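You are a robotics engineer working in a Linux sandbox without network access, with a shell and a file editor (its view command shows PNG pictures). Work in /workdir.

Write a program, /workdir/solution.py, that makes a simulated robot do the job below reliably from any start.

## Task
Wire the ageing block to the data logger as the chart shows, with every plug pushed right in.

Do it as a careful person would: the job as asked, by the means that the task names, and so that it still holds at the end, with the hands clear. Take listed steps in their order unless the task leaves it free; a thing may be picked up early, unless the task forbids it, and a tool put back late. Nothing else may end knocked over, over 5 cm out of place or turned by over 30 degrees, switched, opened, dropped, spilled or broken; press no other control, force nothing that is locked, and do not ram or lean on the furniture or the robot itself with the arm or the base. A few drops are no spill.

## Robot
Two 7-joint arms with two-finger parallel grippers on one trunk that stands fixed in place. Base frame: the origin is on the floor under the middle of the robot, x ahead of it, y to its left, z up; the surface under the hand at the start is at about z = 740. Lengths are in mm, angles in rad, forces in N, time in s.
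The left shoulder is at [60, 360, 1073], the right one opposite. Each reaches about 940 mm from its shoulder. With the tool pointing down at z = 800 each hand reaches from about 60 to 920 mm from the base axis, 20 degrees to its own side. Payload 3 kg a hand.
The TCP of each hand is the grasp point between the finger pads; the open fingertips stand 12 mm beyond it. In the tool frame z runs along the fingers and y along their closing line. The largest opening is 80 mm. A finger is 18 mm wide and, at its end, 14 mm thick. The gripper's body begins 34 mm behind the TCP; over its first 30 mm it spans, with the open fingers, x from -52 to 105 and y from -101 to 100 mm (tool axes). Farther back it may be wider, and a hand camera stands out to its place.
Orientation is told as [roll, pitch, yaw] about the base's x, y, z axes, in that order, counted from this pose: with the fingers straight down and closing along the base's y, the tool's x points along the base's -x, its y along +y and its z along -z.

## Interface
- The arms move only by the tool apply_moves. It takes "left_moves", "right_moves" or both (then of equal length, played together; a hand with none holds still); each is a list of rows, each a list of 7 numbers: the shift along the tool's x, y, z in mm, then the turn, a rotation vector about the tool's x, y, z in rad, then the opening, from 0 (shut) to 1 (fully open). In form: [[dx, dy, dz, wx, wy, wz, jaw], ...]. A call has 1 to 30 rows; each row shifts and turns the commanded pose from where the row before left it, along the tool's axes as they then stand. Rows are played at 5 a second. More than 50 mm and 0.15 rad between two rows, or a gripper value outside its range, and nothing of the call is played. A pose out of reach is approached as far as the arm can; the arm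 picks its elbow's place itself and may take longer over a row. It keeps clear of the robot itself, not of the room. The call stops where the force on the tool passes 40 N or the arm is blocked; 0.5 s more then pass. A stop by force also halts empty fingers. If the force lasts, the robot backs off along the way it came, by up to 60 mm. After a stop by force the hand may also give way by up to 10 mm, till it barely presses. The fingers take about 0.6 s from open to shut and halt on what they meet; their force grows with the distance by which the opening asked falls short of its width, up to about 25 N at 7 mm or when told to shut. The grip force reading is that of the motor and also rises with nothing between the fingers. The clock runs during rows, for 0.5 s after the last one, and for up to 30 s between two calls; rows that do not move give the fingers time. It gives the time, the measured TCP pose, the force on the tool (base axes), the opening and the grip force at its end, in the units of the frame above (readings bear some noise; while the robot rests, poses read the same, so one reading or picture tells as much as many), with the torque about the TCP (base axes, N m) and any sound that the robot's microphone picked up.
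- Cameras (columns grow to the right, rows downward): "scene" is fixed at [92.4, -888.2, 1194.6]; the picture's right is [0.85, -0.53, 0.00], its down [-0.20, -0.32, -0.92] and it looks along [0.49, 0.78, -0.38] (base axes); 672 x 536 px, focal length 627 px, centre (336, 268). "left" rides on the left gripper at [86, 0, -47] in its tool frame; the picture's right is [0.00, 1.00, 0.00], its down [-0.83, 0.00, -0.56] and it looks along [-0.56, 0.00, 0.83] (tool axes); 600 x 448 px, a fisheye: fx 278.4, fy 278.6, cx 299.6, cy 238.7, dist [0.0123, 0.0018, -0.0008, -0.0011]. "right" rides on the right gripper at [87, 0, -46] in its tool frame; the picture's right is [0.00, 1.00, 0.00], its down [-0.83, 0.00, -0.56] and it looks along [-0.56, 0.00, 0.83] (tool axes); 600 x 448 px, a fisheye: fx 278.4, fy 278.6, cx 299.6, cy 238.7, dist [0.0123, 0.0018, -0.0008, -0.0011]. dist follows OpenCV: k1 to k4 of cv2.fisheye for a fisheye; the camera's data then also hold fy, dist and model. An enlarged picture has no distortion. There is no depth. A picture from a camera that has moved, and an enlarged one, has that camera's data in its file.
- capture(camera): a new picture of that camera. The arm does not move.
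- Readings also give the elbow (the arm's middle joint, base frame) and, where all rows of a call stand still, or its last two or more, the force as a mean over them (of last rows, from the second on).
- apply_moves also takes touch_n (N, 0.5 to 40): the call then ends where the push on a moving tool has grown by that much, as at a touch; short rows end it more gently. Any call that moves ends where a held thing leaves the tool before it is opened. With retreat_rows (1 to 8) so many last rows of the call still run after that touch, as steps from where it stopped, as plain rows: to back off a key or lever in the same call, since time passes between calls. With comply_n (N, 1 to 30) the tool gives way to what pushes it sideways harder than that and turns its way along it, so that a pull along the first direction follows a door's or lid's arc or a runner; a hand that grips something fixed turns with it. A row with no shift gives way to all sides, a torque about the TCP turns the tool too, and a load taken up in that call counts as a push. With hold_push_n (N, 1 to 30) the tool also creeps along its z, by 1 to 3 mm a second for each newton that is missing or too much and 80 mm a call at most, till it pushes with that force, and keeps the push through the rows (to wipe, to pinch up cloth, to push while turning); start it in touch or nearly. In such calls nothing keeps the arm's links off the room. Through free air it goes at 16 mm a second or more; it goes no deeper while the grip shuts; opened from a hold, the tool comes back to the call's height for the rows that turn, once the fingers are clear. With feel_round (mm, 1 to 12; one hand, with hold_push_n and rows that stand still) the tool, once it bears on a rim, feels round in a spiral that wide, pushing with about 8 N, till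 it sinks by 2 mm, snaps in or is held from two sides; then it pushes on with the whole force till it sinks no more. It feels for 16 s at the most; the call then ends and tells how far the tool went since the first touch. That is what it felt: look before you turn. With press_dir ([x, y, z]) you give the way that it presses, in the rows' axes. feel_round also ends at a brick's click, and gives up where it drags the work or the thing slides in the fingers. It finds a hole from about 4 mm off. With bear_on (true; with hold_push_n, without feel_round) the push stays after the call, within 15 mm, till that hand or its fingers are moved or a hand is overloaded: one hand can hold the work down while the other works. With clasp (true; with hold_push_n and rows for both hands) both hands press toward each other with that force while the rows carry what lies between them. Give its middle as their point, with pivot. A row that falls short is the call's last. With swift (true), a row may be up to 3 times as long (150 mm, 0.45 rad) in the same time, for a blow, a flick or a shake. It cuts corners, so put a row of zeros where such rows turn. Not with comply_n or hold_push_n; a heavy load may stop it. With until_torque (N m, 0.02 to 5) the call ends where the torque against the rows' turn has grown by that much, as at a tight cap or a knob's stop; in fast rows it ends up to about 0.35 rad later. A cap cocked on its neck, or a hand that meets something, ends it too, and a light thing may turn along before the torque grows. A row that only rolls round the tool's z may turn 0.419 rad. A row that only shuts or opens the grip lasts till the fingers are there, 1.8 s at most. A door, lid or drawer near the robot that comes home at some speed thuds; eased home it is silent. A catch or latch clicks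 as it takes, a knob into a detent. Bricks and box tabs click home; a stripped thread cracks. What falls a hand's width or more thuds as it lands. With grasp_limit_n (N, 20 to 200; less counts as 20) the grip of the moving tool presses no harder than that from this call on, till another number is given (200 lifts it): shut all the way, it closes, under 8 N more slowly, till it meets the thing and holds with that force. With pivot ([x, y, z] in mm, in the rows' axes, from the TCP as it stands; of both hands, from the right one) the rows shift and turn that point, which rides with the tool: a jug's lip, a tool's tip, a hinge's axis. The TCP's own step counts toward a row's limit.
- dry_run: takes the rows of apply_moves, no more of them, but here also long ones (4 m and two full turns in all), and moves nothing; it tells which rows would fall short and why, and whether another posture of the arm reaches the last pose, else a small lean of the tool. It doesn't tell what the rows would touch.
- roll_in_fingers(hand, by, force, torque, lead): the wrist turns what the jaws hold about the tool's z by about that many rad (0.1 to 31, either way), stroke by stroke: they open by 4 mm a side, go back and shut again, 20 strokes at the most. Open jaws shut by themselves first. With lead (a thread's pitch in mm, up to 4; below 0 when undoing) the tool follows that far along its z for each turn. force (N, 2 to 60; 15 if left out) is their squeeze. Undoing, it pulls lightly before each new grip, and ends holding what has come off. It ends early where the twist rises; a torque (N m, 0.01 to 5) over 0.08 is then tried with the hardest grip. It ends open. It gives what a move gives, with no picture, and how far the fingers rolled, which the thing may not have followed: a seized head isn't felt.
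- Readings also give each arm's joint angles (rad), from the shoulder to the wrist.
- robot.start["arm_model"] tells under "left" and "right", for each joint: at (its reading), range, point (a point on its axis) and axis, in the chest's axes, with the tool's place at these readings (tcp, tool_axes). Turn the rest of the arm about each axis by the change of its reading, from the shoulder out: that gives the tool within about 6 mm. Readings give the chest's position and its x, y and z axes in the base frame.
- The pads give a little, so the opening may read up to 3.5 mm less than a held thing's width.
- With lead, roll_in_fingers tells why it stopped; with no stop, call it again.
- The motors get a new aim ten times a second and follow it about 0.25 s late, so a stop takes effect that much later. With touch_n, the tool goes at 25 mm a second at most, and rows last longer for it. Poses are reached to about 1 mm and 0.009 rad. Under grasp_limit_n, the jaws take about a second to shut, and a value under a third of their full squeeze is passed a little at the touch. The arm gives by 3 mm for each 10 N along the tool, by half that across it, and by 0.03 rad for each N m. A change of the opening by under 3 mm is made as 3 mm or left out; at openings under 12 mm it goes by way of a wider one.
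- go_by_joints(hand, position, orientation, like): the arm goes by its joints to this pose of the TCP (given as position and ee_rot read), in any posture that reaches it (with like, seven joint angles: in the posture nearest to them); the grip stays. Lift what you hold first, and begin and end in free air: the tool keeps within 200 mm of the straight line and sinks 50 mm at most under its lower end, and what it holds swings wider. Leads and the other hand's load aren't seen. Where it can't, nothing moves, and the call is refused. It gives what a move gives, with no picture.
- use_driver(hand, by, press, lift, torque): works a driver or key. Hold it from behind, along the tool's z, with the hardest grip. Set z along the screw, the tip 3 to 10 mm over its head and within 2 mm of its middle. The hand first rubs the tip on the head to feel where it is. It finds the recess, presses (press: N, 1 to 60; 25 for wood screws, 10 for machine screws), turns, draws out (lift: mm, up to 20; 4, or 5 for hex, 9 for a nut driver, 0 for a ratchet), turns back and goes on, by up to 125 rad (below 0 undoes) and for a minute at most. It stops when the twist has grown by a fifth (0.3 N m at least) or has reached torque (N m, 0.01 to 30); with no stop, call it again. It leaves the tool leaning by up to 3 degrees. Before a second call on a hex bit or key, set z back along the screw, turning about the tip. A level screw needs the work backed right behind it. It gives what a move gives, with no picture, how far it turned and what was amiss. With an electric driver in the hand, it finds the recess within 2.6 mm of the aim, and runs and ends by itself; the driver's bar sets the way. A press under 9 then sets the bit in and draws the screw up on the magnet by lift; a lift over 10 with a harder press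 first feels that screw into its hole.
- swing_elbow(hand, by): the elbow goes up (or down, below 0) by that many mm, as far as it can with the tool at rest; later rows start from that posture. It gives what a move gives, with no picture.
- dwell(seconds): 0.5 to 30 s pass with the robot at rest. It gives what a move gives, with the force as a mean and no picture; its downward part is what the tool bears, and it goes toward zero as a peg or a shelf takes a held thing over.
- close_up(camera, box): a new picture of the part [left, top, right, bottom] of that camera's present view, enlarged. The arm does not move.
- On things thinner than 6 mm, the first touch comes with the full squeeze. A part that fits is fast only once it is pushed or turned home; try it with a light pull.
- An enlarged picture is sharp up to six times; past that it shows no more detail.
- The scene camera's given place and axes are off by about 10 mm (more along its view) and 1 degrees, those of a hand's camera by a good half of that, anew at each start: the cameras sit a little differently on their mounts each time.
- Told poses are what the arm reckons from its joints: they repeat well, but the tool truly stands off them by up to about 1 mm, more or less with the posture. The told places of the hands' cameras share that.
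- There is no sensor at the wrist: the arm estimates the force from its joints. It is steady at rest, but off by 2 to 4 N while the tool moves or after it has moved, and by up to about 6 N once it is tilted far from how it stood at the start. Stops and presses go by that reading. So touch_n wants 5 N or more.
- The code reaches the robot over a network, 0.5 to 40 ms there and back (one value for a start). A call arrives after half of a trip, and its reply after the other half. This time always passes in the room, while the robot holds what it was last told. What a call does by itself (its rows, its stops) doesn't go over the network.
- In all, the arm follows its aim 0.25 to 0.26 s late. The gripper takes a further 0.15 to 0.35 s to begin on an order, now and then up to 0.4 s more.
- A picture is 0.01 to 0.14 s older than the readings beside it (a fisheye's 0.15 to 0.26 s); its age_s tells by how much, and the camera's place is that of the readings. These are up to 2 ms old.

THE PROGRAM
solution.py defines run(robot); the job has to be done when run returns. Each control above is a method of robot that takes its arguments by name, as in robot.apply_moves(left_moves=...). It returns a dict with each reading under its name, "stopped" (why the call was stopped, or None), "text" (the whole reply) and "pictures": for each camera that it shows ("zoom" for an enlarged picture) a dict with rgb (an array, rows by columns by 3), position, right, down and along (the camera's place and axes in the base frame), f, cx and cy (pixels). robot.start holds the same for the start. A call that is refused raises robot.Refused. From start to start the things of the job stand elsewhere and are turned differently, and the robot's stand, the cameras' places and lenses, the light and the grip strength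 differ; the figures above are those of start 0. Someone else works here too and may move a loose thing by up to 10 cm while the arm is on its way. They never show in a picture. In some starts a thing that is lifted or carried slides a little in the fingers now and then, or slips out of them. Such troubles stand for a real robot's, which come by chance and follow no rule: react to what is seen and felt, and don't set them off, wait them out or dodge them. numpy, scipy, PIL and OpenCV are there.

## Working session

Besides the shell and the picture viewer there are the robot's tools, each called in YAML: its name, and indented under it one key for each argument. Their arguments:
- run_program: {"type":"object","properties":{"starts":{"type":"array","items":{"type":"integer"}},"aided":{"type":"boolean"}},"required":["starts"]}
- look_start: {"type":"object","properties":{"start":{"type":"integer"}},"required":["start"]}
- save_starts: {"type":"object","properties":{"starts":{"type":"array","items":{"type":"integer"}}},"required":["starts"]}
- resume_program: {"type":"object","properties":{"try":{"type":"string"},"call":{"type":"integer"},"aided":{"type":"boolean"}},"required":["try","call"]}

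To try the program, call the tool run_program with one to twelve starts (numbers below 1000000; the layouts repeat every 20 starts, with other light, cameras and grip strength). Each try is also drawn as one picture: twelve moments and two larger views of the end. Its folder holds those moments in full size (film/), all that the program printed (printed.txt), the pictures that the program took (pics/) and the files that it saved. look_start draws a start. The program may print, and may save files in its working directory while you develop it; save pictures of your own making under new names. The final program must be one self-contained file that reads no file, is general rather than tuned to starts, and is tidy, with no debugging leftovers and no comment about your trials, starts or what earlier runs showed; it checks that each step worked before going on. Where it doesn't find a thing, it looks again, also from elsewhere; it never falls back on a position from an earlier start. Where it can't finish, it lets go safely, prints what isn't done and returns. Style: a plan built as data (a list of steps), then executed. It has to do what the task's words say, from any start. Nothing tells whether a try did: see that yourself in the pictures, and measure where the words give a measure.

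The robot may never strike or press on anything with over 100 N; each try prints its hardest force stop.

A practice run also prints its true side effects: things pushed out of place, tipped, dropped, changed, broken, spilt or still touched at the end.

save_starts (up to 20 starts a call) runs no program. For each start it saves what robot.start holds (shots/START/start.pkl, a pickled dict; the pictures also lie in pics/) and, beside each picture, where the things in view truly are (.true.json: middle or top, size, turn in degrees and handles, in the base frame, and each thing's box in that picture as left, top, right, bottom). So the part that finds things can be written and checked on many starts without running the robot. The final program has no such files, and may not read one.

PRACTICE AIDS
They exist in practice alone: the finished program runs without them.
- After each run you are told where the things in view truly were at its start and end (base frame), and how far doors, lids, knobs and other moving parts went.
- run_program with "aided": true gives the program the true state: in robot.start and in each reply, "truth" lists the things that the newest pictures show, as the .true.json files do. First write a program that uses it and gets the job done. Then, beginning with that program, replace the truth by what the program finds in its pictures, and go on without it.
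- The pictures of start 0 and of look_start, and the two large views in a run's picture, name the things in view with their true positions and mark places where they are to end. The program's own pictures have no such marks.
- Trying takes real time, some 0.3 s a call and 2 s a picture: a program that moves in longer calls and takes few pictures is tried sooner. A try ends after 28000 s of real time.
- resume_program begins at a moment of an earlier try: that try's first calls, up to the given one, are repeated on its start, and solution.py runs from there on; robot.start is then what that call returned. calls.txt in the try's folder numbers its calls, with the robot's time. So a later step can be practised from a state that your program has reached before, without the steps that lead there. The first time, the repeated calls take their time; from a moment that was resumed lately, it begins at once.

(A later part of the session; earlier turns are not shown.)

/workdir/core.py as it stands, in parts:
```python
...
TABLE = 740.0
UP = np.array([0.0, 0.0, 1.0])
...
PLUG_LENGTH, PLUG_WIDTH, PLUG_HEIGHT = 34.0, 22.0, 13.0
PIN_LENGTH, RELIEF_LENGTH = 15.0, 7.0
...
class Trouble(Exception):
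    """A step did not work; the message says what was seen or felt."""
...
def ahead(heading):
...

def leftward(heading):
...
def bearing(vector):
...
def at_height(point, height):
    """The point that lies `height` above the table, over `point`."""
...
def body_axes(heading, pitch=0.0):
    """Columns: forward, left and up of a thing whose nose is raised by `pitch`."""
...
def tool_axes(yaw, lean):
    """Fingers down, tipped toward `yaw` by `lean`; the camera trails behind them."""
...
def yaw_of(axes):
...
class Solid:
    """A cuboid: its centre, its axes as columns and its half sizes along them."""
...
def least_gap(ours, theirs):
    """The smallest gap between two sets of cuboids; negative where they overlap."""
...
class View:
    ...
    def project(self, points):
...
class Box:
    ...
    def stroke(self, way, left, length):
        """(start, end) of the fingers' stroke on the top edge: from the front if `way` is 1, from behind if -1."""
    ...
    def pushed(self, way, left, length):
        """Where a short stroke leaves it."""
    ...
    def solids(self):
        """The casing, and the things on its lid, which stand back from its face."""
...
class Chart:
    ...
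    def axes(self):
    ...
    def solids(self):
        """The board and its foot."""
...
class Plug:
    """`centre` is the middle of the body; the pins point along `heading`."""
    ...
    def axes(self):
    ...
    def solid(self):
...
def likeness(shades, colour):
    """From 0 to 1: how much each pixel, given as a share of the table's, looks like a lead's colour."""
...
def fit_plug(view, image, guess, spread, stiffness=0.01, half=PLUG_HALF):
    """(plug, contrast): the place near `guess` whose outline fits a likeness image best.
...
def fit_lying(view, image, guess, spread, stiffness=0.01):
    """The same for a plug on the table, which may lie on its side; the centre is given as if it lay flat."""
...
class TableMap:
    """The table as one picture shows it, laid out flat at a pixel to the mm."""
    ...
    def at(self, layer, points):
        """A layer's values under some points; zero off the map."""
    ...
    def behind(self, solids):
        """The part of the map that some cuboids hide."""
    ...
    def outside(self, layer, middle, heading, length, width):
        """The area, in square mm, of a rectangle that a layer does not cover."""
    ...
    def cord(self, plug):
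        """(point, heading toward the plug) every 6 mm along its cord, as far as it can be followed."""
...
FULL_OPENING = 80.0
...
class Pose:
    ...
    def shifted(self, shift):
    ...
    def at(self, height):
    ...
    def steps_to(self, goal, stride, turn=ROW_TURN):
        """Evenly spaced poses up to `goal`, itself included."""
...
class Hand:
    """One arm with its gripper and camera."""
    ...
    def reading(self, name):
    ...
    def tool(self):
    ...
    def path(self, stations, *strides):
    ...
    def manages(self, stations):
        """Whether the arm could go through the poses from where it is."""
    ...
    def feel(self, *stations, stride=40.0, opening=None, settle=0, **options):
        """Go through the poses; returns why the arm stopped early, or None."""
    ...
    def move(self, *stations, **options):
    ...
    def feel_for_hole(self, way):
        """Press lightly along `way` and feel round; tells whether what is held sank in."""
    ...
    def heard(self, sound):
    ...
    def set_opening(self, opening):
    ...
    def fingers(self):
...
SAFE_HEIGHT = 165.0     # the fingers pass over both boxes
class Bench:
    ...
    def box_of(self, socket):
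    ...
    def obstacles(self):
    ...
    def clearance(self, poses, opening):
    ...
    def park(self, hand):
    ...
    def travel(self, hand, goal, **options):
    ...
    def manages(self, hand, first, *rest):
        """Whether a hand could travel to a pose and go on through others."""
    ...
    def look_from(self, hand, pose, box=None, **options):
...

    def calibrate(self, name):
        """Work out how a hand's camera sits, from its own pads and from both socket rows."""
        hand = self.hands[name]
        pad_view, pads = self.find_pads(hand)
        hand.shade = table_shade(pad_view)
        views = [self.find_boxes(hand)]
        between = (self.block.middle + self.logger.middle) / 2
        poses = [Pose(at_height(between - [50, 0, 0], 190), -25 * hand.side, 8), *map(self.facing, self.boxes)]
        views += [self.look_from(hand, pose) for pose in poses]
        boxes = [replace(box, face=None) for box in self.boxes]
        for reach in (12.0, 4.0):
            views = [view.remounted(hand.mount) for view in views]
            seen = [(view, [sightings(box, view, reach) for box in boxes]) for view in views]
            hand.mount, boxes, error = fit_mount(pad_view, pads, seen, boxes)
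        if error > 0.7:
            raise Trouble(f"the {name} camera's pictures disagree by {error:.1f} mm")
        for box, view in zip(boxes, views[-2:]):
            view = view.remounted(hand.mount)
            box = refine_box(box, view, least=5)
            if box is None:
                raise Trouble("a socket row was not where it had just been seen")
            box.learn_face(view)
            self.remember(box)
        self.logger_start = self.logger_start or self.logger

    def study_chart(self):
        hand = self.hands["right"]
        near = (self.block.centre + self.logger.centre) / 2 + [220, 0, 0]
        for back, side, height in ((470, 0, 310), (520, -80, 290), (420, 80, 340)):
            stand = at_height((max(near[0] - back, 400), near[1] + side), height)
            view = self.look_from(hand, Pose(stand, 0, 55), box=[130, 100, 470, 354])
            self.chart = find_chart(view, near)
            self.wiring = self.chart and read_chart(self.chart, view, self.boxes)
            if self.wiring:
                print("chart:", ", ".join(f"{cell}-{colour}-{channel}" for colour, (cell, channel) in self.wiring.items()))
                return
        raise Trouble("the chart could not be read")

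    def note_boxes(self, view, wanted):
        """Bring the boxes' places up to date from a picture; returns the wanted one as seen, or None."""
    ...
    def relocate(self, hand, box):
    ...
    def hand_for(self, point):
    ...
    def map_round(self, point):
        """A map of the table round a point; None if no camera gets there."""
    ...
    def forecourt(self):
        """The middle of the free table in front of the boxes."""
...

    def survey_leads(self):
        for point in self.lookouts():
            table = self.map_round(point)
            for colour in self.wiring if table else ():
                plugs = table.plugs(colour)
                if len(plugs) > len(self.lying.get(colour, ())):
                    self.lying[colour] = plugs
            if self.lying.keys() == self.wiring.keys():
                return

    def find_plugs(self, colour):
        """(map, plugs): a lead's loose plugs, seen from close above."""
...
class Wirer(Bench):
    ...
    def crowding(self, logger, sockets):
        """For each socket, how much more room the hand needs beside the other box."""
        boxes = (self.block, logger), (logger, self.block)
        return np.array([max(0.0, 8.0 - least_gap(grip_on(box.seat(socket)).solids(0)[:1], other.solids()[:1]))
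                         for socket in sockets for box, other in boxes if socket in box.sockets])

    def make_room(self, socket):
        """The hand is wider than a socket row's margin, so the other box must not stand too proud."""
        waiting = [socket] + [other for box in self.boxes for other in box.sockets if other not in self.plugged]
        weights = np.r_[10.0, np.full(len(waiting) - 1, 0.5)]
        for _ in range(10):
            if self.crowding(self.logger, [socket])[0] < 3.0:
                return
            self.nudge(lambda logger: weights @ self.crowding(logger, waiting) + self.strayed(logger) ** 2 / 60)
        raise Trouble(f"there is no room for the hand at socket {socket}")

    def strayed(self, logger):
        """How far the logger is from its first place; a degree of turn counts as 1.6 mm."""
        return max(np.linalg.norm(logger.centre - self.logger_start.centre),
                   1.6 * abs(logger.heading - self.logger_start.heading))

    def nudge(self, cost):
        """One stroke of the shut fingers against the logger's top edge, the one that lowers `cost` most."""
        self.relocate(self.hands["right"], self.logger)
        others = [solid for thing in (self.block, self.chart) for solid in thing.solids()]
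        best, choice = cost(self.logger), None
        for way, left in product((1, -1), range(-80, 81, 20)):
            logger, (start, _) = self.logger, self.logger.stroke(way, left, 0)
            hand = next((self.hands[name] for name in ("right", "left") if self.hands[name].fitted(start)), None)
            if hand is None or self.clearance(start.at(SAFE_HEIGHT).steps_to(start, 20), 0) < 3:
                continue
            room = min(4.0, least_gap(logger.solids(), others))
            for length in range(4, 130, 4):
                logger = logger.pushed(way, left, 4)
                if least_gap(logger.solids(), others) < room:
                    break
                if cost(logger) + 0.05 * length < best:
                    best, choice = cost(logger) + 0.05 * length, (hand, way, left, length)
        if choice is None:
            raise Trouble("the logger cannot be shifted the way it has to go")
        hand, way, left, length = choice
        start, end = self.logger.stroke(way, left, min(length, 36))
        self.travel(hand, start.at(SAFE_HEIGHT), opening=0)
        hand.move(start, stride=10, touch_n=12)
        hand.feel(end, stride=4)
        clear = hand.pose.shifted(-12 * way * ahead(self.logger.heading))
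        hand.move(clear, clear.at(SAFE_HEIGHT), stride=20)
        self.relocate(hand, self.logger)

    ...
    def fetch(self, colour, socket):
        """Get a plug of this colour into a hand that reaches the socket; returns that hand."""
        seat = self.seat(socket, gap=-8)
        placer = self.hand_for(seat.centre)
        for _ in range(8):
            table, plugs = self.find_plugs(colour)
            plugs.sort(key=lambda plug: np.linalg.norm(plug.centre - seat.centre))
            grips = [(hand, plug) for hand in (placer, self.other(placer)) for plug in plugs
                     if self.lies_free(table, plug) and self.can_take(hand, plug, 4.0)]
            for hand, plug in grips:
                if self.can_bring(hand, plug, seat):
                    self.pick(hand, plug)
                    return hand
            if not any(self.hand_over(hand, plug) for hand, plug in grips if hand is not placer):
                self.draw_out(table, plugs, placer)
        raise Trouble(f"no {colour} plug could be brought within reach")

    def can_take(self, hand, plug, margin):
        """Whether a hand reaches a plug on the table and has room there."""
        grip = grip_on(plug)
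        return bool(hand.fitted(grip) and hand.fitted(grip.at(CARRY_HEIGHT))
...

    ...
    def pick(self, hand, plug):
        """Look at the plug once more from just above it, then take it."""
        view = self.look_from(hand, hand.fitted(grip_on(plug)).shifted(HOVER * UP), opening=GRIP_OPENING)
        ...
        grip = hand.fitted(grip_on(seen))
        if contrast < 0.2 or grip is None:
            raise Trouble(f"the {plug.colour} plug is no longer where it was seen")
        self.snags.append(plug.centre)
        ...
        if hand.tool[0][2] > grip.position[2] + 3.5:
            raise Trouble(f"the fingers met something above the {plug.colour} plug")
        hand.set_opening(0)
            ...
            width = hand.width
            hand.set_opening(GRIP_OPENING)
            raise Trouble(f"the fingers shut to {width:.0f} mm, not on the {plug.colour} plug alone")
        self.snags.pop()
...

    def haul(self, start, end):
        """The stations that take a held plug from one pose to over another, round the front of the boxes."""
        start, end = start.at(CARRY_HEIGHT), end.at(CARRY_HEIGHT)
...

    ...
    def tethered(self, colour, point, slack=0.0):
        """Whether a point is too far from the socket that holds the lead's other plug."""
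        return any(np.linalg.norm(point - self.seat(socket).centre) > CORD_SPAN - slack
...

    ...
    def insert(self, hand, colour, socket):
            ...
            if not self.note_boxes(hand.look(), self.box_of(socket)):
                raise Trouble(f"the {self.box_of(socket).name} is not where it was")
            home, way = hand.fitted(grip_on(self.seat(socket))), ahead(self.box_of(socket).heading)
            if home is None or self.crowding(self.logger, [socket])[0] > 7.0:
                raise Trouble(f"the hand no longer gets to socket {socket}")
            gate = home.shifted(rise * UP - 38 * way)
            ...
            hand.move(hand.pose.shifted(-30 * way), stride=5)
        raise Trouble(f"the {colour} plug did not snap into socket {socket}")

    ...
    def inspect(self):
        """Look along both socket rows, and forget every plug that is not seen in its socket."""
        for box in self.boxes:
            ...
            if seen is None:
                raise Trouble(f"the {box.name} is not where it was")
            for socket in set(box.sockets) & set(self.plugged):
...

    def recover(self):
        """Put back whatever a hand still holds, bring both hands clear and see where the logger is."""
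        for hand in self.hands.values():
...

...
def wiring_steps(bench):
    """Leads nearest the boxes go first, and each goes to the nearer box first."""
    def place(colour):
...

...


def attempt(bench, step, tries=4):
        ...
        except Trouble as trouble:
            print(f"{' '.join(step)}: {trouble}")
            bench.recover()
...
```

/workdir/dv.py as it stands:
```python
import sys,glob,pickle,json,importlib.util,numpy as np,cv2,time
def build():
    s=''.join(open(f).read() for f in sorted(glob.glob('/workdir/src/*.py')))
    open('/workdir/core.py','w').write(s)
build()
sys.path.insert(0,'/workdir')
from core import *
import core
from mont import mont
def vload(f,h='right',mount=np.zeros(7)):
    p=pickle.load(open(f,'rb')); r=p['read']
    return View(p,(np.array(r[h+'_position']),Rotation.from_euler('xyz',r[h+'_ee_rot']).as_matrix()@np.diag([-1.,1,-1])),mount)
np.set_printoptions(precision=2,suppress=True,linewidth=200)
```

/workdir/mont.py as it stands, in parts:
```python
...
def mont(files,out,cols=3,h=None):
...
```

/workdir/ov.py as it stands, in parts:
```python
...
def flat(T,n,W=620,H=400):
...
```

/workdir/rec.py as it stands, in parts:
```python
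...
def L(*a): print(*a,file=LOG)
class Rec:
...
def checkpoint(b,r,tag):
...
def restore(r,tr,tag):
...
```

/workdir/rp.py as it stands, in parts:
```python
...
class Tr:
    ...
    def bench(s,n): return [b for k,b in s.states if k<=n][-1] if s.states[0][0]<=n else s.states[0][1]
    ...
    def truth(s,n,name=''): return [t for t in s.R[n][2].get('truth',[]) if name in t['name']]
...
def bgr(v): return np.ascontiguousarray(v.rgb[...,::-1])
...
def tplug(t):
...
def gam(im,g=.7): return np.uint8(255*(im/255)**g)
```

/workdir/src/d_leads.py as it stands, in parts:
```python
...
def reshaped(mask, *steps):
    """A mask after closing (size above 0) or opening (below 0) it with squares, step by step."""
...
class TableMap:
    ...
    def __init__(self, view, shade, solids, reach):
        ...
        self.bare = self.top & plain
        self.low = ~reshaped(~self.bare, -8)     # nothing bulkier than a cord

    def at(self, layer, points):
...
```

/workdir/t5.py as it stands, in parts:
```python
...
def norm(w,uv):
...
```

```bash
cd /workdir; sed -i 's/^HOME_JOINTS = .*\] /HOME_JOINTS = [-2.25, 1.37, 2.08, 2.7, -1.03, 1.6, 0.5] /' src/e_hand.py
cat > src/g_wiring.py <<'E'


# ---------------------------------------------------------------- getting hold of a plug

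GRIP_BACK, GRIP_RISE, GRIP_LEAN = 7.0, 9.7, 20.0    # the TCP from the middle of a plug's body
GRIP_OPENING, PINCH_OPENING, RELEASE_OPENING = 29.0, 16.0, 27.0
HOVER = 85.0
PULL_HEIGHT = 26.0      # pinching fingers pass over loose plugs
CARRY_HEIGHT = 125.0    # a held plug passes over the logger
CORD_SPAN = 400.0       # how far a plug may be taken from the other one's socket


def grip_pose(plug, about=0.0, lean=GRIP_LEAN):
    yaw = plug.heading + about
    return Pose(plug.centre - GRIP_BACK * lean / GRIP_LEAN * ahead(yaw) + GRIP_RISE * UP, yaw, lean)


@dataclass
class Grip:
    """A way to hold a plug by its sides.  Only the default one fits in front of a socket."""
    hand: Hand
    about: float = 0.0
    lean: float = GRIP_LEAN

    def on(self, plug):
        """The hand's pose; None if it is out of reach."""
        return self.hand.fitted(grip_pose(plug, self.about, self.lean))


def trailed(plug, length, start, end):
    """Where a plug comes to lie when its cord, held `length` from it, is drawn from `start` to `end`."""
    def following(point, leader, slack):
        way = at_height(point, 0) - at_height(leader, 0)
        return point - way * max(0.0, 1.0 - slack / (np.linalg.norm(way) + 1e-9))

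    back = PLUG_LENGTH / 2 + RELIEF_LENGTH
    centre, tail = plug.centre, plug.point(-back)
    for point in np.linspace(start, end, 12):
        tail = following(tail, point, length - back)
        centre = following(centre, tail, back)
    return Plug(plug.colour, centre, bearing(centre - tail))


class Fetcher(Bench):
    """The skills that get a plug off the table into a hand."""

    def __init__(self, robot):
        super().__init__(robot)
        self.held = None        # (grip, where it was picked up) for the plug that is in a hand
        self.snags = []         # places on the table where a grip has failed
        self.goes = 0           # how often the present plug has been gone for

    def fetch(self, colour, socket):
        """Get a plug of this colour into a hand that reaches the socket; returns the grip."""
        seat = self.seat(socket, gap=-8)
        placer = self.hand_for(seat.centre)
        for _ in range(6):
            table, plugs = self.find_plugs(colour)
            plugs.sort(key=lambda plug: np.linalg.norm(plug.centre - seat.centre))
            allowed, self.goes = 16 + 25 * self.goes, self.goes + 1
            free = [plug for plug in plugs if self.in_the_way(table, table.low, plug) < 12 and not self.snagged(plug.centre)]
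            for grip, plug in product((Grip(placer), Grip(self.other(placer))), free):
                if (self.in_the_way(table, table.bare, plug) < allowed and self.can_take(grip, plug, 4.0)
                        and self.can_bring(grip, plug, seat)):
                    self.pick(grip, plug)
                    return grip
            if not self.relay(free, Grip(placer)):
                self.draw_out(plugs, Grip(placer))
        raise Trouble(f"no {colour} plug could be brought within reach")

    @staticmethod
    def in_the_way(table, layer, plug):
        """How much of the table, where the fingers come down beside a plug, is not in a layer."""
        return table.outside(layer | table.behind([plug.solid()]), plug.point(-4), plug.heading, 26, GRIP_OPENING + 31)

    def snagged(self, point):
        return any(np.linalg.norm((point - snag)[:2]) < 8 for snag in self.snags)

    def can_take(self, grip, plug, margin):
        """Whether a hand reaches a plug on the table and has room there."""
        pose = grip.on(plug)
        return bool(pose and grip.hand.fitted(pose.at(CARRY_HEIGHT))
                    and self.clearance([pose, pose.shifted(40 * UP)], GRIP_OPENING) > margin)

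    def can_bring(self, grip, plug, place):
        start, end = grip.on(plug), grip.on(place)
        return bool(end) and self.manages(grip.hand, start.shifted(HOVER * UP), start, *self.haul(start, end), end)

    def tethered(self, colour, point, slack=0.0):
        """Whether a point is too far from the socket that holds the lead's other plug."""
        return any(np.linalg.norm(point - self.seat(socket).centre) > CORD_SPAN - slack
                   for socket, held in self.plugged.items() if held == colour)

    def pick(self, grip, plug):
        """Look at the plug once more from just above it, then take it."""
        hand = grip.hand
        view = self.look_from(hand, grip.on(plug).shifted(HOVER * UP), opening=GRIP_OPENING)
        seen, contrast = fit_lying(view, likeness(view.rgb / hand.shade, plug.colour), plug, (3, 3, 0, 5, 0))
        pose = grip.on(seen)
        self.snags.append(plug.centre)
        if contrast < 0.2 or pose is None:
            raise Trouble(f"the {plug.colour} plug is no longer where it was seen")
        hand.move(pose.shifted(25 * UP), stride=15)
        hand.feel(pose, stride=5, touch_n=7, settle=1)
        if hand.tool[0][2] > pose.position[2] + 3.5:
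            raise Trouble(f"the fingers met something above the {plug.colour} plug")
        hand.set_opening(0)
        if abs(hand.width - PLUG_HEIGHT + 0.7) < 1.5:
            self.snags.pop()
            self.topple(hand)
            raise Trouble(f"the {plug.colour} plug lay on its side")
        if abs(hand.width - PLUG_WIDTH + 0.7) > 1.2:
            width = hand.width
            hand.set_opening(max(GRIP_OPENING, width + 4))
            raise Trouble(f"the fingers shut to {width:.0f} mm, not on the {plug.colour} plug alone")
        self.snags.pop()
        self.held = grip, seen
        self.lying[plug.colour] = [other for other in self.lying[plug.colour] if other is not plug]

    def topple(self, hand):
        """Tip the plug that stands on its side between the fingers onto a flat face."""
        opening, start = GRIP_OPENING + 7, hand.pose.shifted(12 * UP)
        ends = [start.shifted(side * 29 * leftward(start.yaw) + 4 * UP) for side in (1, -1)]
        ends = [end for end in ends if self.clearance([end], opening) > 2] or [start]
        hand.set_opening(opening)
        hand.feel(start, ends[self.goes % len(ends)], stride=5)

    def haul(self, start, end):
        """The stations that take a held plug from one pose to over another, round the front of the boxes."""
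        start, end = start.at(CARRY_HEIGHT), end.at(CARRY_HEIGHT)
        lane = min(box.middle[0] for box in self.boxes) - 130
        back, over = (pose.shifted([min(0.0, lane - pose.position[0]), 0, 0]) for pose in (start, end))
        for route in ([start, end], [start, back, end]):
            poses = [pose for here, there in zip(route, route[1:]) for pose in here.steps_to(there, 20)]
            if self.clearance([pose.shifted(25 * (ahead(pose.yaw) - UP)) for pose in poses], PLUG_WIDTH) > 5:
                return route
        return [start, back, over, end]

    def carry(self, place):
        """Bring the held plug to over a place."""
        grip, plug = self.held
        if grip.on(place) is None:
            raise Trouble(f"the {grip.hand.name} hand does not reach where the {plug.colour} plug is to go")
        grip.hand.move(*self.haul(grip.hand.pose, grip.on(place)), stride=25, settle=2)
        if grip.hand.width < PLUG_WIDTH - 4:
            raise Trouble(f"the {plug.colour} plug has left the fingers")

    @staticmethod
    def lay_down(hand, pose):
        hand.feel(pose.shifted(25 * UP), stride=15)
        hand.feel(pose, stride=5, touch_n=7)
        hand.set_opening(hand.width + 9)
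        hand.move(hand.pose.shifted(50 * UP), stride=20)

    def put_down(self, spot):
        grip, _ = self.held
        self.lying[spot.colour].insert(0, spot)
        self.carry(spot)
        self.held = None
        self.lay_down(grip.hand, grip.on(spot).shifted(UP))

    def relay(self, plugs, taker):
        """Move a plug, held any way round, to a bare spot where `taker` works; tells whether that could be done."""
        grips = [Grip(hand, about, lean) for about, lean in product((0, 180), (0, GRIP_LEAN))
                 for hand in (taker.hand, self.other(taker.hand))]
        holds = [(grip, plug) for grip, plug in product(grips, plugs) if self.can_take(grip, plug, 4.0)]
        table = holds and self.map_round(self.forecourt)
        if not table:
            return False
        spots = [Plug(plugs[0].colour, at_height(self.forecourt + [forward, left, 0], PLUG_HEIGHT / 2), heading)
                 for forward, left, heading in product(range(-90, 91, 18), range(-340, 341, 20), (-30, 0, 30))]
        spots.sort(key=lambda spot: 4 * table.outside(table.bare, spot.centre, spot.heading, 64, 68)
                   + table.outside(table.bare, spot.centre, spot.heading, 110, 100)
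                   + 4 * abs(spot.heading) + np.linalg.norm(spot.centre - plugs[0].centre))
        spots = list(islice((spot for spot in spots if not self.tethered(spot.colour, spot.centre)
                             and self.can_take(taker, spot, 20.0)), 150))
        for grip, plug in holds:
            for spot in islice((spot for spot in spots if self.can_take(grip, spot, 10.0)), 3):
                if self.can_bring(grip, plug, spot) and (grip.hand is taker.hand or self.can_bring(taker, spot, spot)):
                    self.pick(grip, plug)
                    self.put_down(spot)
                    return True
        return False

    def pinches(self, table, plug):
        """(cost, hand, pose, length of cord up to the plug, its heading there) for places to pinch a cord."""
        course = table.cord(plug)
        free = table.bare | table.behind([Solid(point, body_axes(heading), np.array([5, 2.5, 2])) for point, heading in course])
        for index in range(3, min(len(course), 50), 2):
            (point, heading), length = course[index], 32 + 6 * index
            for hand in self.hands.values() if not self.snagged(point) else ():
                for skew, about, lean in product((0, -25, 25, -45, 45), (0, 180), (0, 20)):
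                    pose = hand.fitted(Pose(at_height(point, 13.5 + lean / 10), heading + skew + about, lean))
                    if pose and self.clearance([pose, pose.shifted(40 * UP)], PINCH_OPENING) > 5:
                        litter = table.outside(free, point, pose.yaw, 24, PINCH_OPENING + 30)
                        yield 0.3 * length + abs(skew) + 2 * litter, hand, pose, length, heading
                        break

    def awkwardness(self, table, free, spot, taker):
        """How badly a plug would lie at a spot."""
        room = min(30.0, self.clearance([grip_pose(spot)], GRIP_OPENING))
        reach = 0 if taker.on(spot) else 40 if Grip(self.other(taker.hand)).on(spot) else 100
        return (5 * (30 - room) + reach + table.outside(free, spot.centre, spot.heading, 60, 70) / 6
                + table.outside(table.top, spot.centre - [50, 0, 0], 0, 100, 100) / 15)

    def pulls(self, table, plug, taker):
        """(cost, hand, pinch, end, spot): for the best few pinches, the straight pull that does most good."""
        free = table.bare | table.behind([plug.solid()] + [
            Solid(point, body_axes(heading), np.array([5, 2.5, 2])) for point, heading in table.cord(plug)[:40]])
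        for cost, hand, pinch, length, heading in sorted(self.pinches(table, plug), key=lambda pinch: pinch[0])[:6]:
            rated = []
            for turn in range(-150, 181, 30):
                for distance in range(40, 281, 30):
                    end = pinch.at(PULL_HEIGHT).shifted(-distance * ahead(heading + turn))
                    fitted = hand.fitted(end)
                    if (not fitted or abs(fitted.yaw - end.yaw) > 1 or end.position[0] < 260 or self.clearance([end], 0) < 4
                            or self.tethered(plug.colour, end.position, length - 40)):
                        break
                    spot = trailed(plug, length, pinch.position, end.position)
                    if np.linalg.norm(spot.centre - plug.centre) > 25:
                        rated.append((cost + 0.4 * (distance + abs(turn)) + self.awkwardness(table, free, spot, taker),
                                      hand, pinch, end, spot))
            yield from sorted(rated, key=lambda pull: pull[0])[:2]

    def draw_out(self, plugs, taker):
        """Pull a plug that the hands cannot get at toward the open, by its cord."""
        table = self.map_round(plugs[0].centre - [70, 0, 0])
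        pulls = [pull for plug in plugs if table for pull in self.pulls(table, plug, taker)]
        for _, hand, pinch, end, spot in sorted(pulls, key=lambda pull: pull[0]):
            if self.manages(hand, pinch.shifted(HOVER * UP), pinch, end):
                self.lying[spot.colour] = [spot]
                return self.pull(hand, pinch, end)
        self.snags.clear()
        raise Trouble(f"the {plugs[0].colour} lead lies where the hands get at neither plug nor cord")

    def pull(self, hand, pinch, end):
        self.snags.append(pinch.position)
        self.travel(hand, pinch.shifted(HOVER * UP), opening=PINCH_OPENING)
        hand.move(pinch.shifted(20 * UP), stride=12)
        hand.feel(pinch, stride=5, touch_n=7)
        hand.set_opening(0)
        if hand.width > 1.0:
            hand.feel(pinch.at(PULL_HEIGHT), end, stride=15)
        self.lay_down(hand, hand.pose.at(17))


# ---------------------------------------------------------------- plugging in

PLUG_PUSH = 14.0    # N that a straight plug needs

# A plug jams when it is over 2 degrees askew, and its cord tends to tip it nose up in the fingers.
# These are the changes of lean and yaw with which it is offered, one after the other.
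TILTS = [(-1.5, 0.0), (-5.0, 0.0), (1.5, 0.0), (-1.5, 2.0), (-1.5, -2.0)]


class Wirer(Fetcher):
    """The skills that get a plug into its socket."""

    def connect(self, colour, socket):
        if self.plugged.get(socket) != colour:
            self.make_room(socket)
            self.insert(self.fetch(colour, socket), colour, socket)
            self.goes, self.snags = 0, []

    def crowding(self, logger, sockets):
        """For each socket, how much more room the hand needs beside the other box."""
        boxes = (self.block, logger), (logger, self.block)
        return np.array([max(0.0, 8.0 - least_gap(grip_pose(box.seat(socket)).solids(0)[:1], other.solids()[:1]))
                         for socket in sockets for box, other in boxes if socket in box.sockets])

    def make_room(self, socket):
        """The hand is wider than a socket row's margin, so the other box must not stand too proud."""
        waiting = [socket] + [other for box in self.boxes for other in box.sockets if other not in self.plugged]
        weights = np.r_[10.0, np.full(len(waiting) - 1, 0.5)]
        for _ in range(10):
            if self.crowding(self.logger, [socket])[0] < 3.0:
                return
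            self.nudge(lambda logger: weights @ self.crowding(logger, waiting) + self.strayed(logger) ** 2 / 60)
        raise Trouble(f"there is no room for the hand at socket {socket}")

    def strayed(self, logger):
        """How far the logger is from its first place; a degree of turn counts as 1.6 mm."""
        return max(np.linalg.norm(logger.centre - self.logger_start.centre),
                   1.6 * abs(logger.heading - self.logger_start.heading))

    def nudge(self, cost):
        """One stroke of the shut fingers against the logger's top edge, the one that lowers `cost` most."""
        self.relocate(self.hands["right"], self.logger)
        others = [solid for thing in (self.block, self.chart) for solid in thing.solids()]
        best, choice = cost(self.logger), None
        for way, left in product((1, -1), range(-80, 81, 20)):
            logger, (start, _) = self.logger, self.logger.stroke(way, left, 0)
            hand = next((self.hands[name] for name in ("right", "left") if self.hands[name].fitted(start)), None)
            if hand is None or self.clearance(start.at(SAFE_HEIGHT).steps_to(start, 20), 0) < 3:
                continue
            room = min(4.0, least_gap(logger.solids(), others))
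            for length in range(4, 130, 4):
                logger = logger.pushed(way, left, 4)
                if least_gap(logger.solids(), others) < room:
                    break
                if cost(logger) + 0.05 * length < best:
                    best, choice = cost(logger) + 0.05 * length, (hand, way, left, length)
        if choice is None:
            raise Trouble("the logger cannot be shifted the way it has to go")
        hand, way, left, length = choice
        start, end = self.logger.stroke(way, left, min(length, 36))
        self.travel(hand, start.at(SAFE_HEIGHT), opening=0)
        hand.move(start, stride=10, touch_n=12)
        hand.feel(end, stride=4)
        clear = hand.pose.shifted(-12 * way * ahead(self.logger.heading))
        hand.move(clear, clear.at(SAFE_HEIGHT), stride=20)
        self.relocate(hand, self.logger)

    def insert(self, grip, colour, socket):
        hand = grip.hand
        for lean, yaw in TILTS:
            self.carry(self.seat(socket, gap=60))
            box = self.note_boxes(hand.look(), self.box_of(socket))
            if box is None:
                raise Trouble(f"the {self.box_of(socket).name} is not where it was")
            seat, way = self.seat(socket), ahead(box.heading)
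            home = grip.on(seat)
            if home is None or self.crowding(self.logger, [socket])[0] > 7.0:
                raise Trouble(f"the hand no longer gets to socket {socket}")
            home = Pose(home.position - 40 * np.radians(yaw) * leftward(box.heading), home.yaw + yaw, home.lean + lean)
            gate = home.shifted(-38 * way)
            hand.move(gate.at(CARRY_HEIGHT), gate.shifted(15 * UP), gate, gate.shifted(16 * way), stride=10, settle=1)
            entered = hand.feel_for_hole(way) and (home.position - hand.tool[0]) @ way < PIN_LENGTH
            if entered and self.push_home(hand, way, box.firmness):
                self.plugged[socket], self.held = colour, None
                return self.let_go(hand, way)
            hand.move(hand.pose.shifted(-30 * way), stride=5)
            if not entered:
                raise Trouble(f"the {colour} plug did not find socket {socket}")
        raise Trouble(f"the {colour} plug did not snap into socket {socket}")

    @staticmethod
    def push_home(hand, way, firmness):
        """Short steps, which end before the box slides; tells whether the plug was heard to snap in."""
        start, excess = hand.pose, 0.0
        for depth in range(4, 17, 2):
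            if hand.heard("snap") or excess > firmness or hand.feel(start.shifted(depth * way), stride=2.5, settle=1):
                break
            excess += max(0.0, -hand.reading("force") @ way - PLUG_PUSH)
        return hand.heard("snap")

    @staticmethod
    def let_go(hand, way):
        hand.move(replace(hand.pose, position=hand.tool[0] + 0.5 * way), settle=1)
        hand.set_opening(RELEASE_OPENING)
        hand.move(hand.pose.shifted(40 * UP - 8 * way), stride=12)

    def inspect(self):
        """Look along both socket rows, and forget every plug that is not seen in its socket."""
        for box in self.boxes:
            hand = self.hand_for(box.middle)
            pose = Pose(at_height(box.middle - 70 * ahead(box.heading), 160), box.heading, 15)
            view = self.look_from(hand, pose, opening=FULL_OPENING)
            seen = self.note_boxes(view, box)
            if seen is None:
                raise Trouble(f"the {box.name} is not where it was")
            for socket in sorted(set(box.sockets) & set(self.plugged)):
                seat = seen.seat(socket, self.plugged[socket])
                plug, contrast = fit_plug(view, likeness(view.rgb / hand.shade, seat.colour),
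                                          seen.seat(socket, seat.colour, 3), (5, 0.5, 0.2, 1, 1))
                L("   seated", socket, seat.colour, (seat.centre - plug.centre) @ seat.axes[:, 0], contrast)

    def recover(self):
        """Put back whatever a hand still holds, bring both hands clear and see where the logger is."""
        if self.held:
            grip, place = self.held
            if grip.hand.width > PLUG_WIDTH - 4:
                grip.hand.feel(grip.hand.pose.shifted(-20 * ahead(grip.hand.pose.yaw)), stride=10)
                self.put_down(place)
            self.held = None
        for hand in self.hands.values():
            hand.feel(hand.pose.at(max(SAFE_HEIGHT, hand.pose.position[2] - TABLE)), stride=15)
        self.withdraw()
        if self.logger_start:
            self.relocate(self.hands["right"], self.logger)

    def withdraw(self):
        for hand in self.hands.values():
            self.park(hand)


# ---------------------------------------------------------------- the plan

SURVEY = [("calibrate", "left"), ("calibrate", "right"), ("study_chart",), ("survey_leads",)]


def wiring_steps(bench):
    """Leads nearest the boxes go first, and each goes to the nearer box first."""
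    def place(colour):
        return np.mean([plug.centre for plug in bench.lying.get(colour, ())] or [bench.forecourt + [0, 999, 0]], axis=0)

    colours = sorted(bench.wiring, key=lambda colour: abs(place(colour)[1] - bench.forecourt[1]))
    return [("connect", colour, socket) for colour in colours for socket in sorted(
        bench.wiring[colour], key=lambda socket: np.linalg.norm(bench.seat(socket).centre - place(colour)))]


def attempt(bench, step, tries=5):
    """Carry out one step, tidying up after each failure; tells whether it worked."""
    name, *arguments = step
    troubled = False
    for _ in range(tries):
        try:
            if troubled:
                bench.recover()
            getattr(bench, name)(*arguments)
            return True
        except Trouble as trouble:
            print(f"{' '.join(step)}: {trouble}")
            troubled = True
    return False
E
cat > devrun.py <<'E'
"""dev driver"""
import sys,time; sys.path.insert(0,'/workdir')
from rec import *
import core
from core import *
np.set_printoptions(precision=1,suppress=True)
def LL(*a): L(*[round(float(x),2) if isinstance(x,(float,np.floating)) else x for x in a])
core.L=LL
def P(*a): L('!!',*a)
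core.print=P
def show(x):
    return x.name if isinstance(x,Hand) else (x.hand.name,x.about,x.lean) if isinstance(x,Grip) else (x.centre,round(float(x.heading))) if isinstance(x,Plug) else (x.position,round(float(x.yaw)),x.lean) if isinstance(x,Pose) else x if isinstance(x,str) else ''
def trace(name):
    f=getattr(Wirer,name)
    def g(s,*a,**k):
        LL('  >',name,*map(show,a))
        if name=='pull': LL('  > expect',*[show(p[0]) for p in s.lying.values() if len(p)==1])
        o=f(s,*a,**k)
        if name=='pick' and s.hands['left'].robot.truth and PEEK: a[0].hand.look()
        return o
    setattr(Wirer,name,g)
PEEK=True
for n in('pick','pull','put_down','nudge','topple'): trace(n)
_look=Hand.look
def look(h,box=None):
    v=_look(h,box)
    if h.opening==0 and h.width>15:
        for t in h.robot.truth:
            if 'plug' in t['name'] and np.linalg.norm(np.array(t['centre'])-v.tool[0])<30:
                A=body_axes(yaw_of(v.tool[1])); LL('  > held',(np.array(t['centre'])-v.tool[0])@A-[11,0,-9.7],t['tilt']-90)
    return v
Hand.look=look
def dev(robot,resume=None,stop=99,tries=4):
    r=Rec(robot); t0=time.time(); L('T0',time.strftime('%H:%M:%S'))
    if resume: b=restore(r,*resume); k0=resume[1]
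    else:
        b=Wirer(r); k0=0
        for s in SURVEY:
            if not attempt(b,s): return
        b.steps=wiring_steps(b)+[('inspect',),('withdraw',)]; L(b.steps)
    for k,s in enumerate(b.steps):
        if k<k0: continue
        if k>=stop: break
        checkpoint(b,r,k); L('==',s)
        if not attempt(b,s,tries): P('FAILED',s); break
    P('plugged',''.join(sorted(b.plugged)),'strayed',round(b.strayed(b.logger)),'real',round(time.time()-t0),'cpu',round(time.process_time()),time.strftime('%H:%M:%S'))
    print(len(b.plugged))
E
cat > solution.py <<'E'
import sys; sys.path.insert(0,'/workdir')
from devrun import dev
def run(robot): dev(robot)
E
python -c "import dv"; python -m pyflakes core.py 2>&1 | head; grep -n "litter\|grip_on" core.py
```

```text
python3.13: No module named pyflakes
1225:                        litter = table.outside(free, point, pose.yaw, 24, PINCH_OPENING + 30)
1226:                        yield 0.3 * length + abs(skew) + 2 * litter, hand, pose, length, heading
```

```bash
cd /workdir; cat > t18.py <<'E'
from rp import *
from ov import flat
ims=[]
for run,n,col,sock in(('026_start0',49,'green','C'),('026_start0',71,'green','C'),('026_start0',86,'green','C'),('026_start0',34,'red','2'),('026_start10',360,'yellow','1'),('026_start10',329,'yellow','1')):
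    T=Tr(run); v,h=T.view(n); b=T.bench(n); b.held=None; b.snags=[]; b.goes=0
    for bx,f in((b.block,35),(b.logger,9)): bx.__dict__['firmness']=f
    t0=time.time(); m=TableMap(v,h.shade,b.obstacles(),380); plugs=m.plugs(col); t1=time.time()
    print(run,n,[(p.centre,round(p.heading),b.in_the_way(m,m.low,p),b.in_the_way(m,m.bare,p)) for p in plugs],[(t['centre'],t['yaw']+90,t['foot_top_z']) for t in T.truth(n,col+' plug')])
    taker=Grip(b.hand_for(b.seat(sock).centre))
    P=sorted([p for pl in plugs for p in b.pulls(m,pl,taker)],key=lambda p:p[0]); print('  t',round(t1-t0,1),round(time.time()-t1,1))
    im,px=flat(T,n)
    for k,(c,hd,pin,end,spot) in enumerate(P[:2]):
        print('  ',round(c),hd.name,pin.position,round(pin.yaw),pin.lean,end.position,spot.centre,round(spot.heading))
        if k==0:
            cv2.line(im,px(pin.position),px(end.position),(255,0,255),1); cv2.circle(im,px(pin.position),4,(255,0,255),1); cv2.arrowedLine(im,px(spot.point(-17)),px(spot.point(32)),(255,255,0),2)
    ims.append(im)
mont(ims,'v/m.png',3)
E
python t18.py
```

```text
026_start0 49 [(array([ 543.78, -147.5 ,  746.5 ]), -121, 0, 0), (array([ 503.1 , -126.66,  746.5 ]), -119, 0, 0)] [([542.0, -152.0, 746.0], 240.0, [740.0, 753.0]), ([502.0, -131.0, 746.0], 241.0, [740.0, 753.0])]
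  t 0.7 1.0
   95 left [528.42 -70.43 753.5 ] -103 0 [431.09 -47.48 766.  ] [483.73 -79.06 746.5 ] -41
   95 right [528.42 -70.43 753.5 ] 77 0 [431.09 -47.48 766.  ] [483.73 -79.06 746.5 ] -41
026_start0 71 [(array([ 546.65, -151.46,  746.5 ]), -79, 220, 236), (array([ 511.31, -143.9 ,  746.5 ]), -91, 152, 196)] [([547.0, -156.0, 746.0], -78.0, [740.0, 753.0]), ([511.0, -149.0, 746.0], 268.0, [740.0, 753.0])]
  t 0.6 1.0
   68 right [509.79 -94.07 755.5 ] 101 20 [443.47 -71.68 766.  ] [485.51 -98.03 746.5 ] -39
   79 right [509.79 -94.07 755.5 ] 101 20 [ 441.16 -107.84  766.  ] [ 489.02 -117.43  746.5 ] -24
026_start0 86 [(array([ 414.68, -122.62,  746.5 ]), -71, 392, 392), (array([ 441.87, -112.58,  746.5 ]), -58, 432, 432)] [([444.0, -117.0, 746.0], -59.0, [740.0, 753.0]), ([416.0, -128.0, 746.0], -71.0, [740.0, 753.0])]
  t 0.6 1.0
   327 left [415.16 -70.35 753.5 ] -54 0 [ 509.91 -199.28  766.  ] [ 479.84 -159.33  746.5 ] 128
   327 right [415.16 -70.35 753.5 ] -54 0 [ 509.91 -199.28  766.  ] [ 479.84 -159.33  746.5 ] 128
026_start0 34 [(array([ 641.31, -332.67,  746.5 ]), -6, 0, 0), (array([ 636.04, -382.27,  746.5 ]), -7, 0, 0)] [([645.0, -335.0, 746.0], -7.0, [740.0, 753.0]), ([639.0, -384.0, 746.0], -7.0, [740.0, 753.0])]
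  t 0.6 1.4
   43 right [ 591.58 -327.46  755.5 ] -6 20 [ 521.96 -320.17  766.  ] [ 571.69 -325.38  746.5 ] -6
   43 right [ 586.34 -377.02  753.5 ] -3 0 [ 516.47 -372.78  766.  ] [ 566.36 -376.08  746.5 ] -4
026_start10 360 [(array([406.46, 141.13, 746.5 ]), -165, 0, 0)] [([570.0, 92.0, 785.0], -3.0, [778.0, 792.0]), ([404.0, 141.0, 751.0], 179.0, [740.0, 762.0])]
  t 0.5 0.3
   323 left [454.68 154.19 753.5 ] -165 0 [489.05 279.56 766.  ] [473.77 231.97 746.5 ] -109
   323 left [454.68 154.19 753.5 ] -165 0 [429.35 250.93 766.  ] [434.46 201.4  746.5 ] -90
026_start10 329 [(array([350.67,  87.97, 746.5 ]), 106, 168, 140)] [([570.0, 92.0, 785.0], -4.0, [778.0, 792.0]), ([352.0, 92.0, 746.0], 106.0, [740.0, 753.0])]
  t 0.4 0.9
   182 left [365.89  40.38 753.5 ] -70 0 [449.77 139.7  766.  ] [413.44 105.56 746.5 ] -141
   182 right [365.89  40.38 753.5 ] 110 0 [449.77 139.7  766.  ] [413.44 105.56 746.5 ] -141
```

View /workdir/v/m.png

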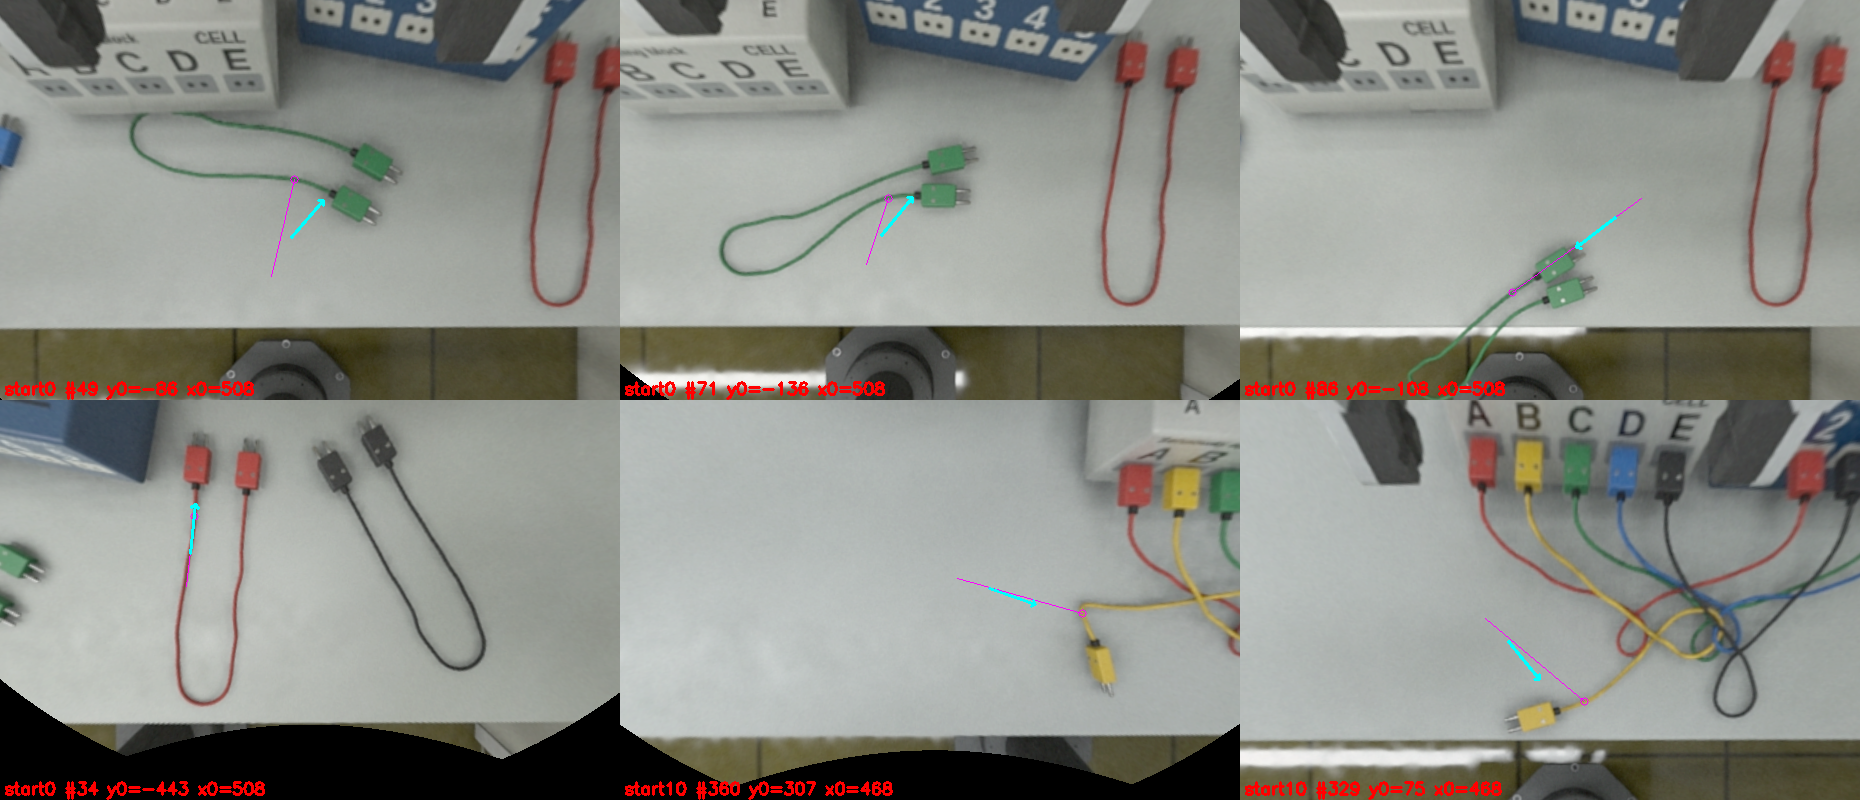

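```bash
cd /workdir; python - <<'E'
def sub(f,a,b):
    s=open(f).read(); assert s.count(a)==1,(f,a,s.count(a)); open(f,'w').write(s.replace(a,b))
D='src/d_leads.py'; G='src/g_wiring.py'
sub(D,'''        self.low = ~reshaped(~self.bare, -8)     # nothing bulkier than a cord
''','''        self.empty = self.bare | shown & ~hidden & ~self.top    # bare, or beyond the edge
        self.low = ~reshaped(~self.empty, -8)                   # nothing bulkier than a cord
''')
sub(G,'self.in_the_way(table, table.bare, plug)','self.in_the_way(table, table.empty, plug)')
E
cat > fake.py <<'E'
from rp import *
class Fake:
    class Refused(Exception): pass
    def __init__(s,b): s.b=b; s.w=21.2; s.n=0
    def dry_run(s,**k): return {'text':'every row is in reach'}
    def go_by_joints(s,hand,**k): return s.b.hands[hand].reply
    def apply_moves(s,**k):
        n='left' if 'left_moves' in k else 'right'; h=s.b.hands[n]; p,A=h.aim
        for r in k[n+'_moves']:
            assert np.linalg.norm(r[:3])<=50 and np.linalg.norm(r[3:6])<=.15 and 0<=r[6]<=1,r
            p=p+A@r[:3]; A=A@Rotation.from_rotvec(r[3:6]).as_matrix()
        o=dict(h.reply); o[n+'_position']=p; o[n+'_ee_rot']=Rotation.from_matrix(A@tool_axes(0,0).T).as_euler('xyz'); o[n+'_gripper_width']=max(s.w,80*r[6]); o['stopped']=None; o.pop('heard',0)
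        if 'feel_round' in k: o['stopped']='it sank'; o[n+'_position']=p+A@k['press_dir']*17
        s.n+=1; return o
def load(run,n):
    T=Tr(run); v,h=T.view(n); b=T.bench(n); b.held=None; b.snags=[]; b.goes=0
    for bx,f in((b.block,35),(b.logger,9)): bx.__dict__['firmness']=f
    F=Fake(b)
    for x in b.hands.values(): x.robot=F; x.look=lambda box=None: v; x.shade=h.shade
    b.note_boxes=lambda v,w: w
    return b,F
if __name__=='__main__':
    core.L=print
    for run,n,col,sock,w in(('026_start10',360,'yellow','1',12.4),('026_start10',329,'yellow','1',21.2),('026_start0',71,'green','C',21.2),('026_start0',49,'green','C',21.2)):
        b,F=load(run,n); F.w=w; t=time.time()
        for nm in('pick','put_down','pull','topple','nudge'):
            def g(*a,f=getattr(b,nm),nm=nm): print(' ',nm,[(x.centre,round(x.heading)) if isinstance(x,Plug) else (x.hand.name,x.about,x.lean) if isinstance(x,Grip) else '' for x in a],round(time.time()-t,1)); return f(*a)
            setattr(b,nm,g)
        b.make_room=lambda s:0
        attempt(b,('connect',col,sock),2); print(F.n)
    b.inspect()
E
python fake.py 2>&1 | cut -c1-150 | head -70
```

```text
  pick [('right', 0.0, 20.0), (array([406.46, 141.13, 746.5 ]), -165)] 0.6
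connect yellow 1: the yellow plug is no longer where it was seen
  pull ['', '', ''] 1.9
connect yellow 1: the yellow lead lies where the hands get at neither plug nor cord
22
  pick [('right', 0, 0), (array([350.67,  87.97, 746.5 ]), 106)] 1.3
  put_down [(array([429.78, 132.6 , 746.5 ]), 0)] 1.5
  pick [('right', 0.0, 20.0), (array([350.67,  87.97, 746.5 ]), 106)] 2.1
connect yellow 1: the yellow plug did not snap into socket 1
  put_down [(array([350.68,  87.97, 746.5 ]), 106)] 2.4
  pick [('right', 0.0, 20.0), (array([350.67,  87.97, 746.5 ]), 106)] 2.9
connect yellow 1: the yellow plug did not snap into socket 1
147
  pull ['', '', ''] 1.8
  pull ['', '', ''] 3.8
  pull ['', '', ''] 5.9
  pull ['', '', ''] 7.7
  pull ['', '', ''] 9.6
  pull ['', '', ''] 11.5
connect green C: no green plug could be brought within reach
  pull ['', '', ''] 13.4
  pull ['', '', ''] 15.3
connect green C: the green lead lies where the hands get at neither plug nor cord
107
  pick [('left', 0.0, 20.0), (array([ 503.1 , -126.66,  746.5 ]), -119)] 0.7
connect green C: the green plug did not snap into socket C
  put_down [(array([ 503.04, -126.71,  746.5 ]), -119)] 0.9
  pick [('left', 0.0, 20.0), (array([ 503.1 , -126.66,  746.5 ]), -119)] 1.6
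connect green C: the green plug did not snap into socket C
132
```

```bash
cd /workdir; grep -n "pick capture" runs/026_start10/log.txt | tail -4; cat > t19.py <<'E'
from rp import *
T=Tr('026_start10'); ims=[]
N=[int(l.split()[0][1:]) for l in open('runs/026_start10/log.txt') if 'pick capture' in l]
for n in N:
    v,h=T.view(n); t=min(T.truth(n,'plug'),key=lambda t:np.linalg.norm(np.array(t['centre'])-v.tool[0])); p=tplug(t); p.pitch=0
    img=likeness(v.rgb/h.shade,p.colour); out=[]
    im=cv2.resize(gam(bgr(v)),None,fx=3,fy=3,interpolation=cv2.INTER_CUBIC)
    for half,col in((PLUG_HALF,(255,0,255)),(PLUG_HALF[[0,2,1]],(255,255,0))):
        f,c=fit_plug(v,img,replace(p,centre=at_height(p.centre,half[2])),(3,3,0,5,0),half=half); out.append((round(c,2),f.centre-p.centre,round(f.heading-p.heading)))
    print(n,p.colour,t['foot_top_z'],out)
    x,y=np.int32(v.project(p.centre)*3); ims.append(im[max(y-120,0):y+120,max(x-120,0):x+120])
mont(ims,'v/m.png',7)
E
python t19.py
```

```text
334:#288 fetch/pick capture right
424:#370 fetch/pick capture right
447:#391 fetch/pick capture right
470:#412 fetch/pick capture right
43 green [740.0, 753.0] [(0.32, array([-0.12, -0.53,  0.5 ]), 0), (0.13, array([3.8 , 0.68, 5.  ]), 3)]
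92 green [740.0, 753.0] [(0.33, array([-0.44,  0.1 ,  0.5 ]), 0), (0.16, array([1.51, 3.8 , 5.  ]), 2)]
111 red [740.0, 753.0] [(0.49, array([1.11, 0.56, 0.5 ]), 0), (0.21, array([0.74, 3.41, 5.  ]), -4)]
145 red [740.0, 753.0] [(0.29, array([-0.34, -0.52,  0.5 ]), 0), (0.12, array([3.12, 1.97, 5.  ]), 3)]
163 blue [740.0, 753.0] [(0.32, array([ 0.24, -0.36,  0.5 ]), 0), (0.16, array([1.32, 3.01, 5.  ]), -1)]
182 blue [740.0, 753.0] [(0.4, array([ 0.41, -0.04,  0.5 ]), 0), (0.15, array([ 0.85, -4.43,  5.  ]), -4)]
200 black [740.0, 753.0] [(0.31, array([-0.88, -0.2 ,  0.5 ]), 0), (0.16, array([-1.15,  2.6 ,  5.  ]), -4)]
248 black [740.0, 753.0] [(0.34, array([0.42, 0.53, 0.5 ]), 1), (0.21, array([1.41, 3.18, 5.  ]), -3)]
266 black [740.0, 753.0] [(0.36, array([-0.39,  1.13,  0.5 ]), 1), (0.21, array([-3.25, -0.25,  5.  ]), 2)]
288 yellow [740.0, 753.0] [(0.4, array([0.55, 0.17, 0.5 ]), 0), (0.16, array([3.8, 0.4, 5. ]), 1)]
370 yellow [740.0, 762.0] [(0.11, array([ 0.42, -2.02, -4.5 ]), -351), (0.3, array([0.89, 2.04, 0.  ]), -350)]
391 yellow [740.0, 762.0] [(0.11, array([-0.27, -1.47, -4.5 ]), -352), (0.29, array([-0.92,  2.22,  0.  ]), -351)]
412 yellow [740.0, 762.0] [(0.1, array([ 0.9, -2.4, -4.5]), -351), (0.29, array([-0.01,  1.53,  0.  ]), -350)]
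```

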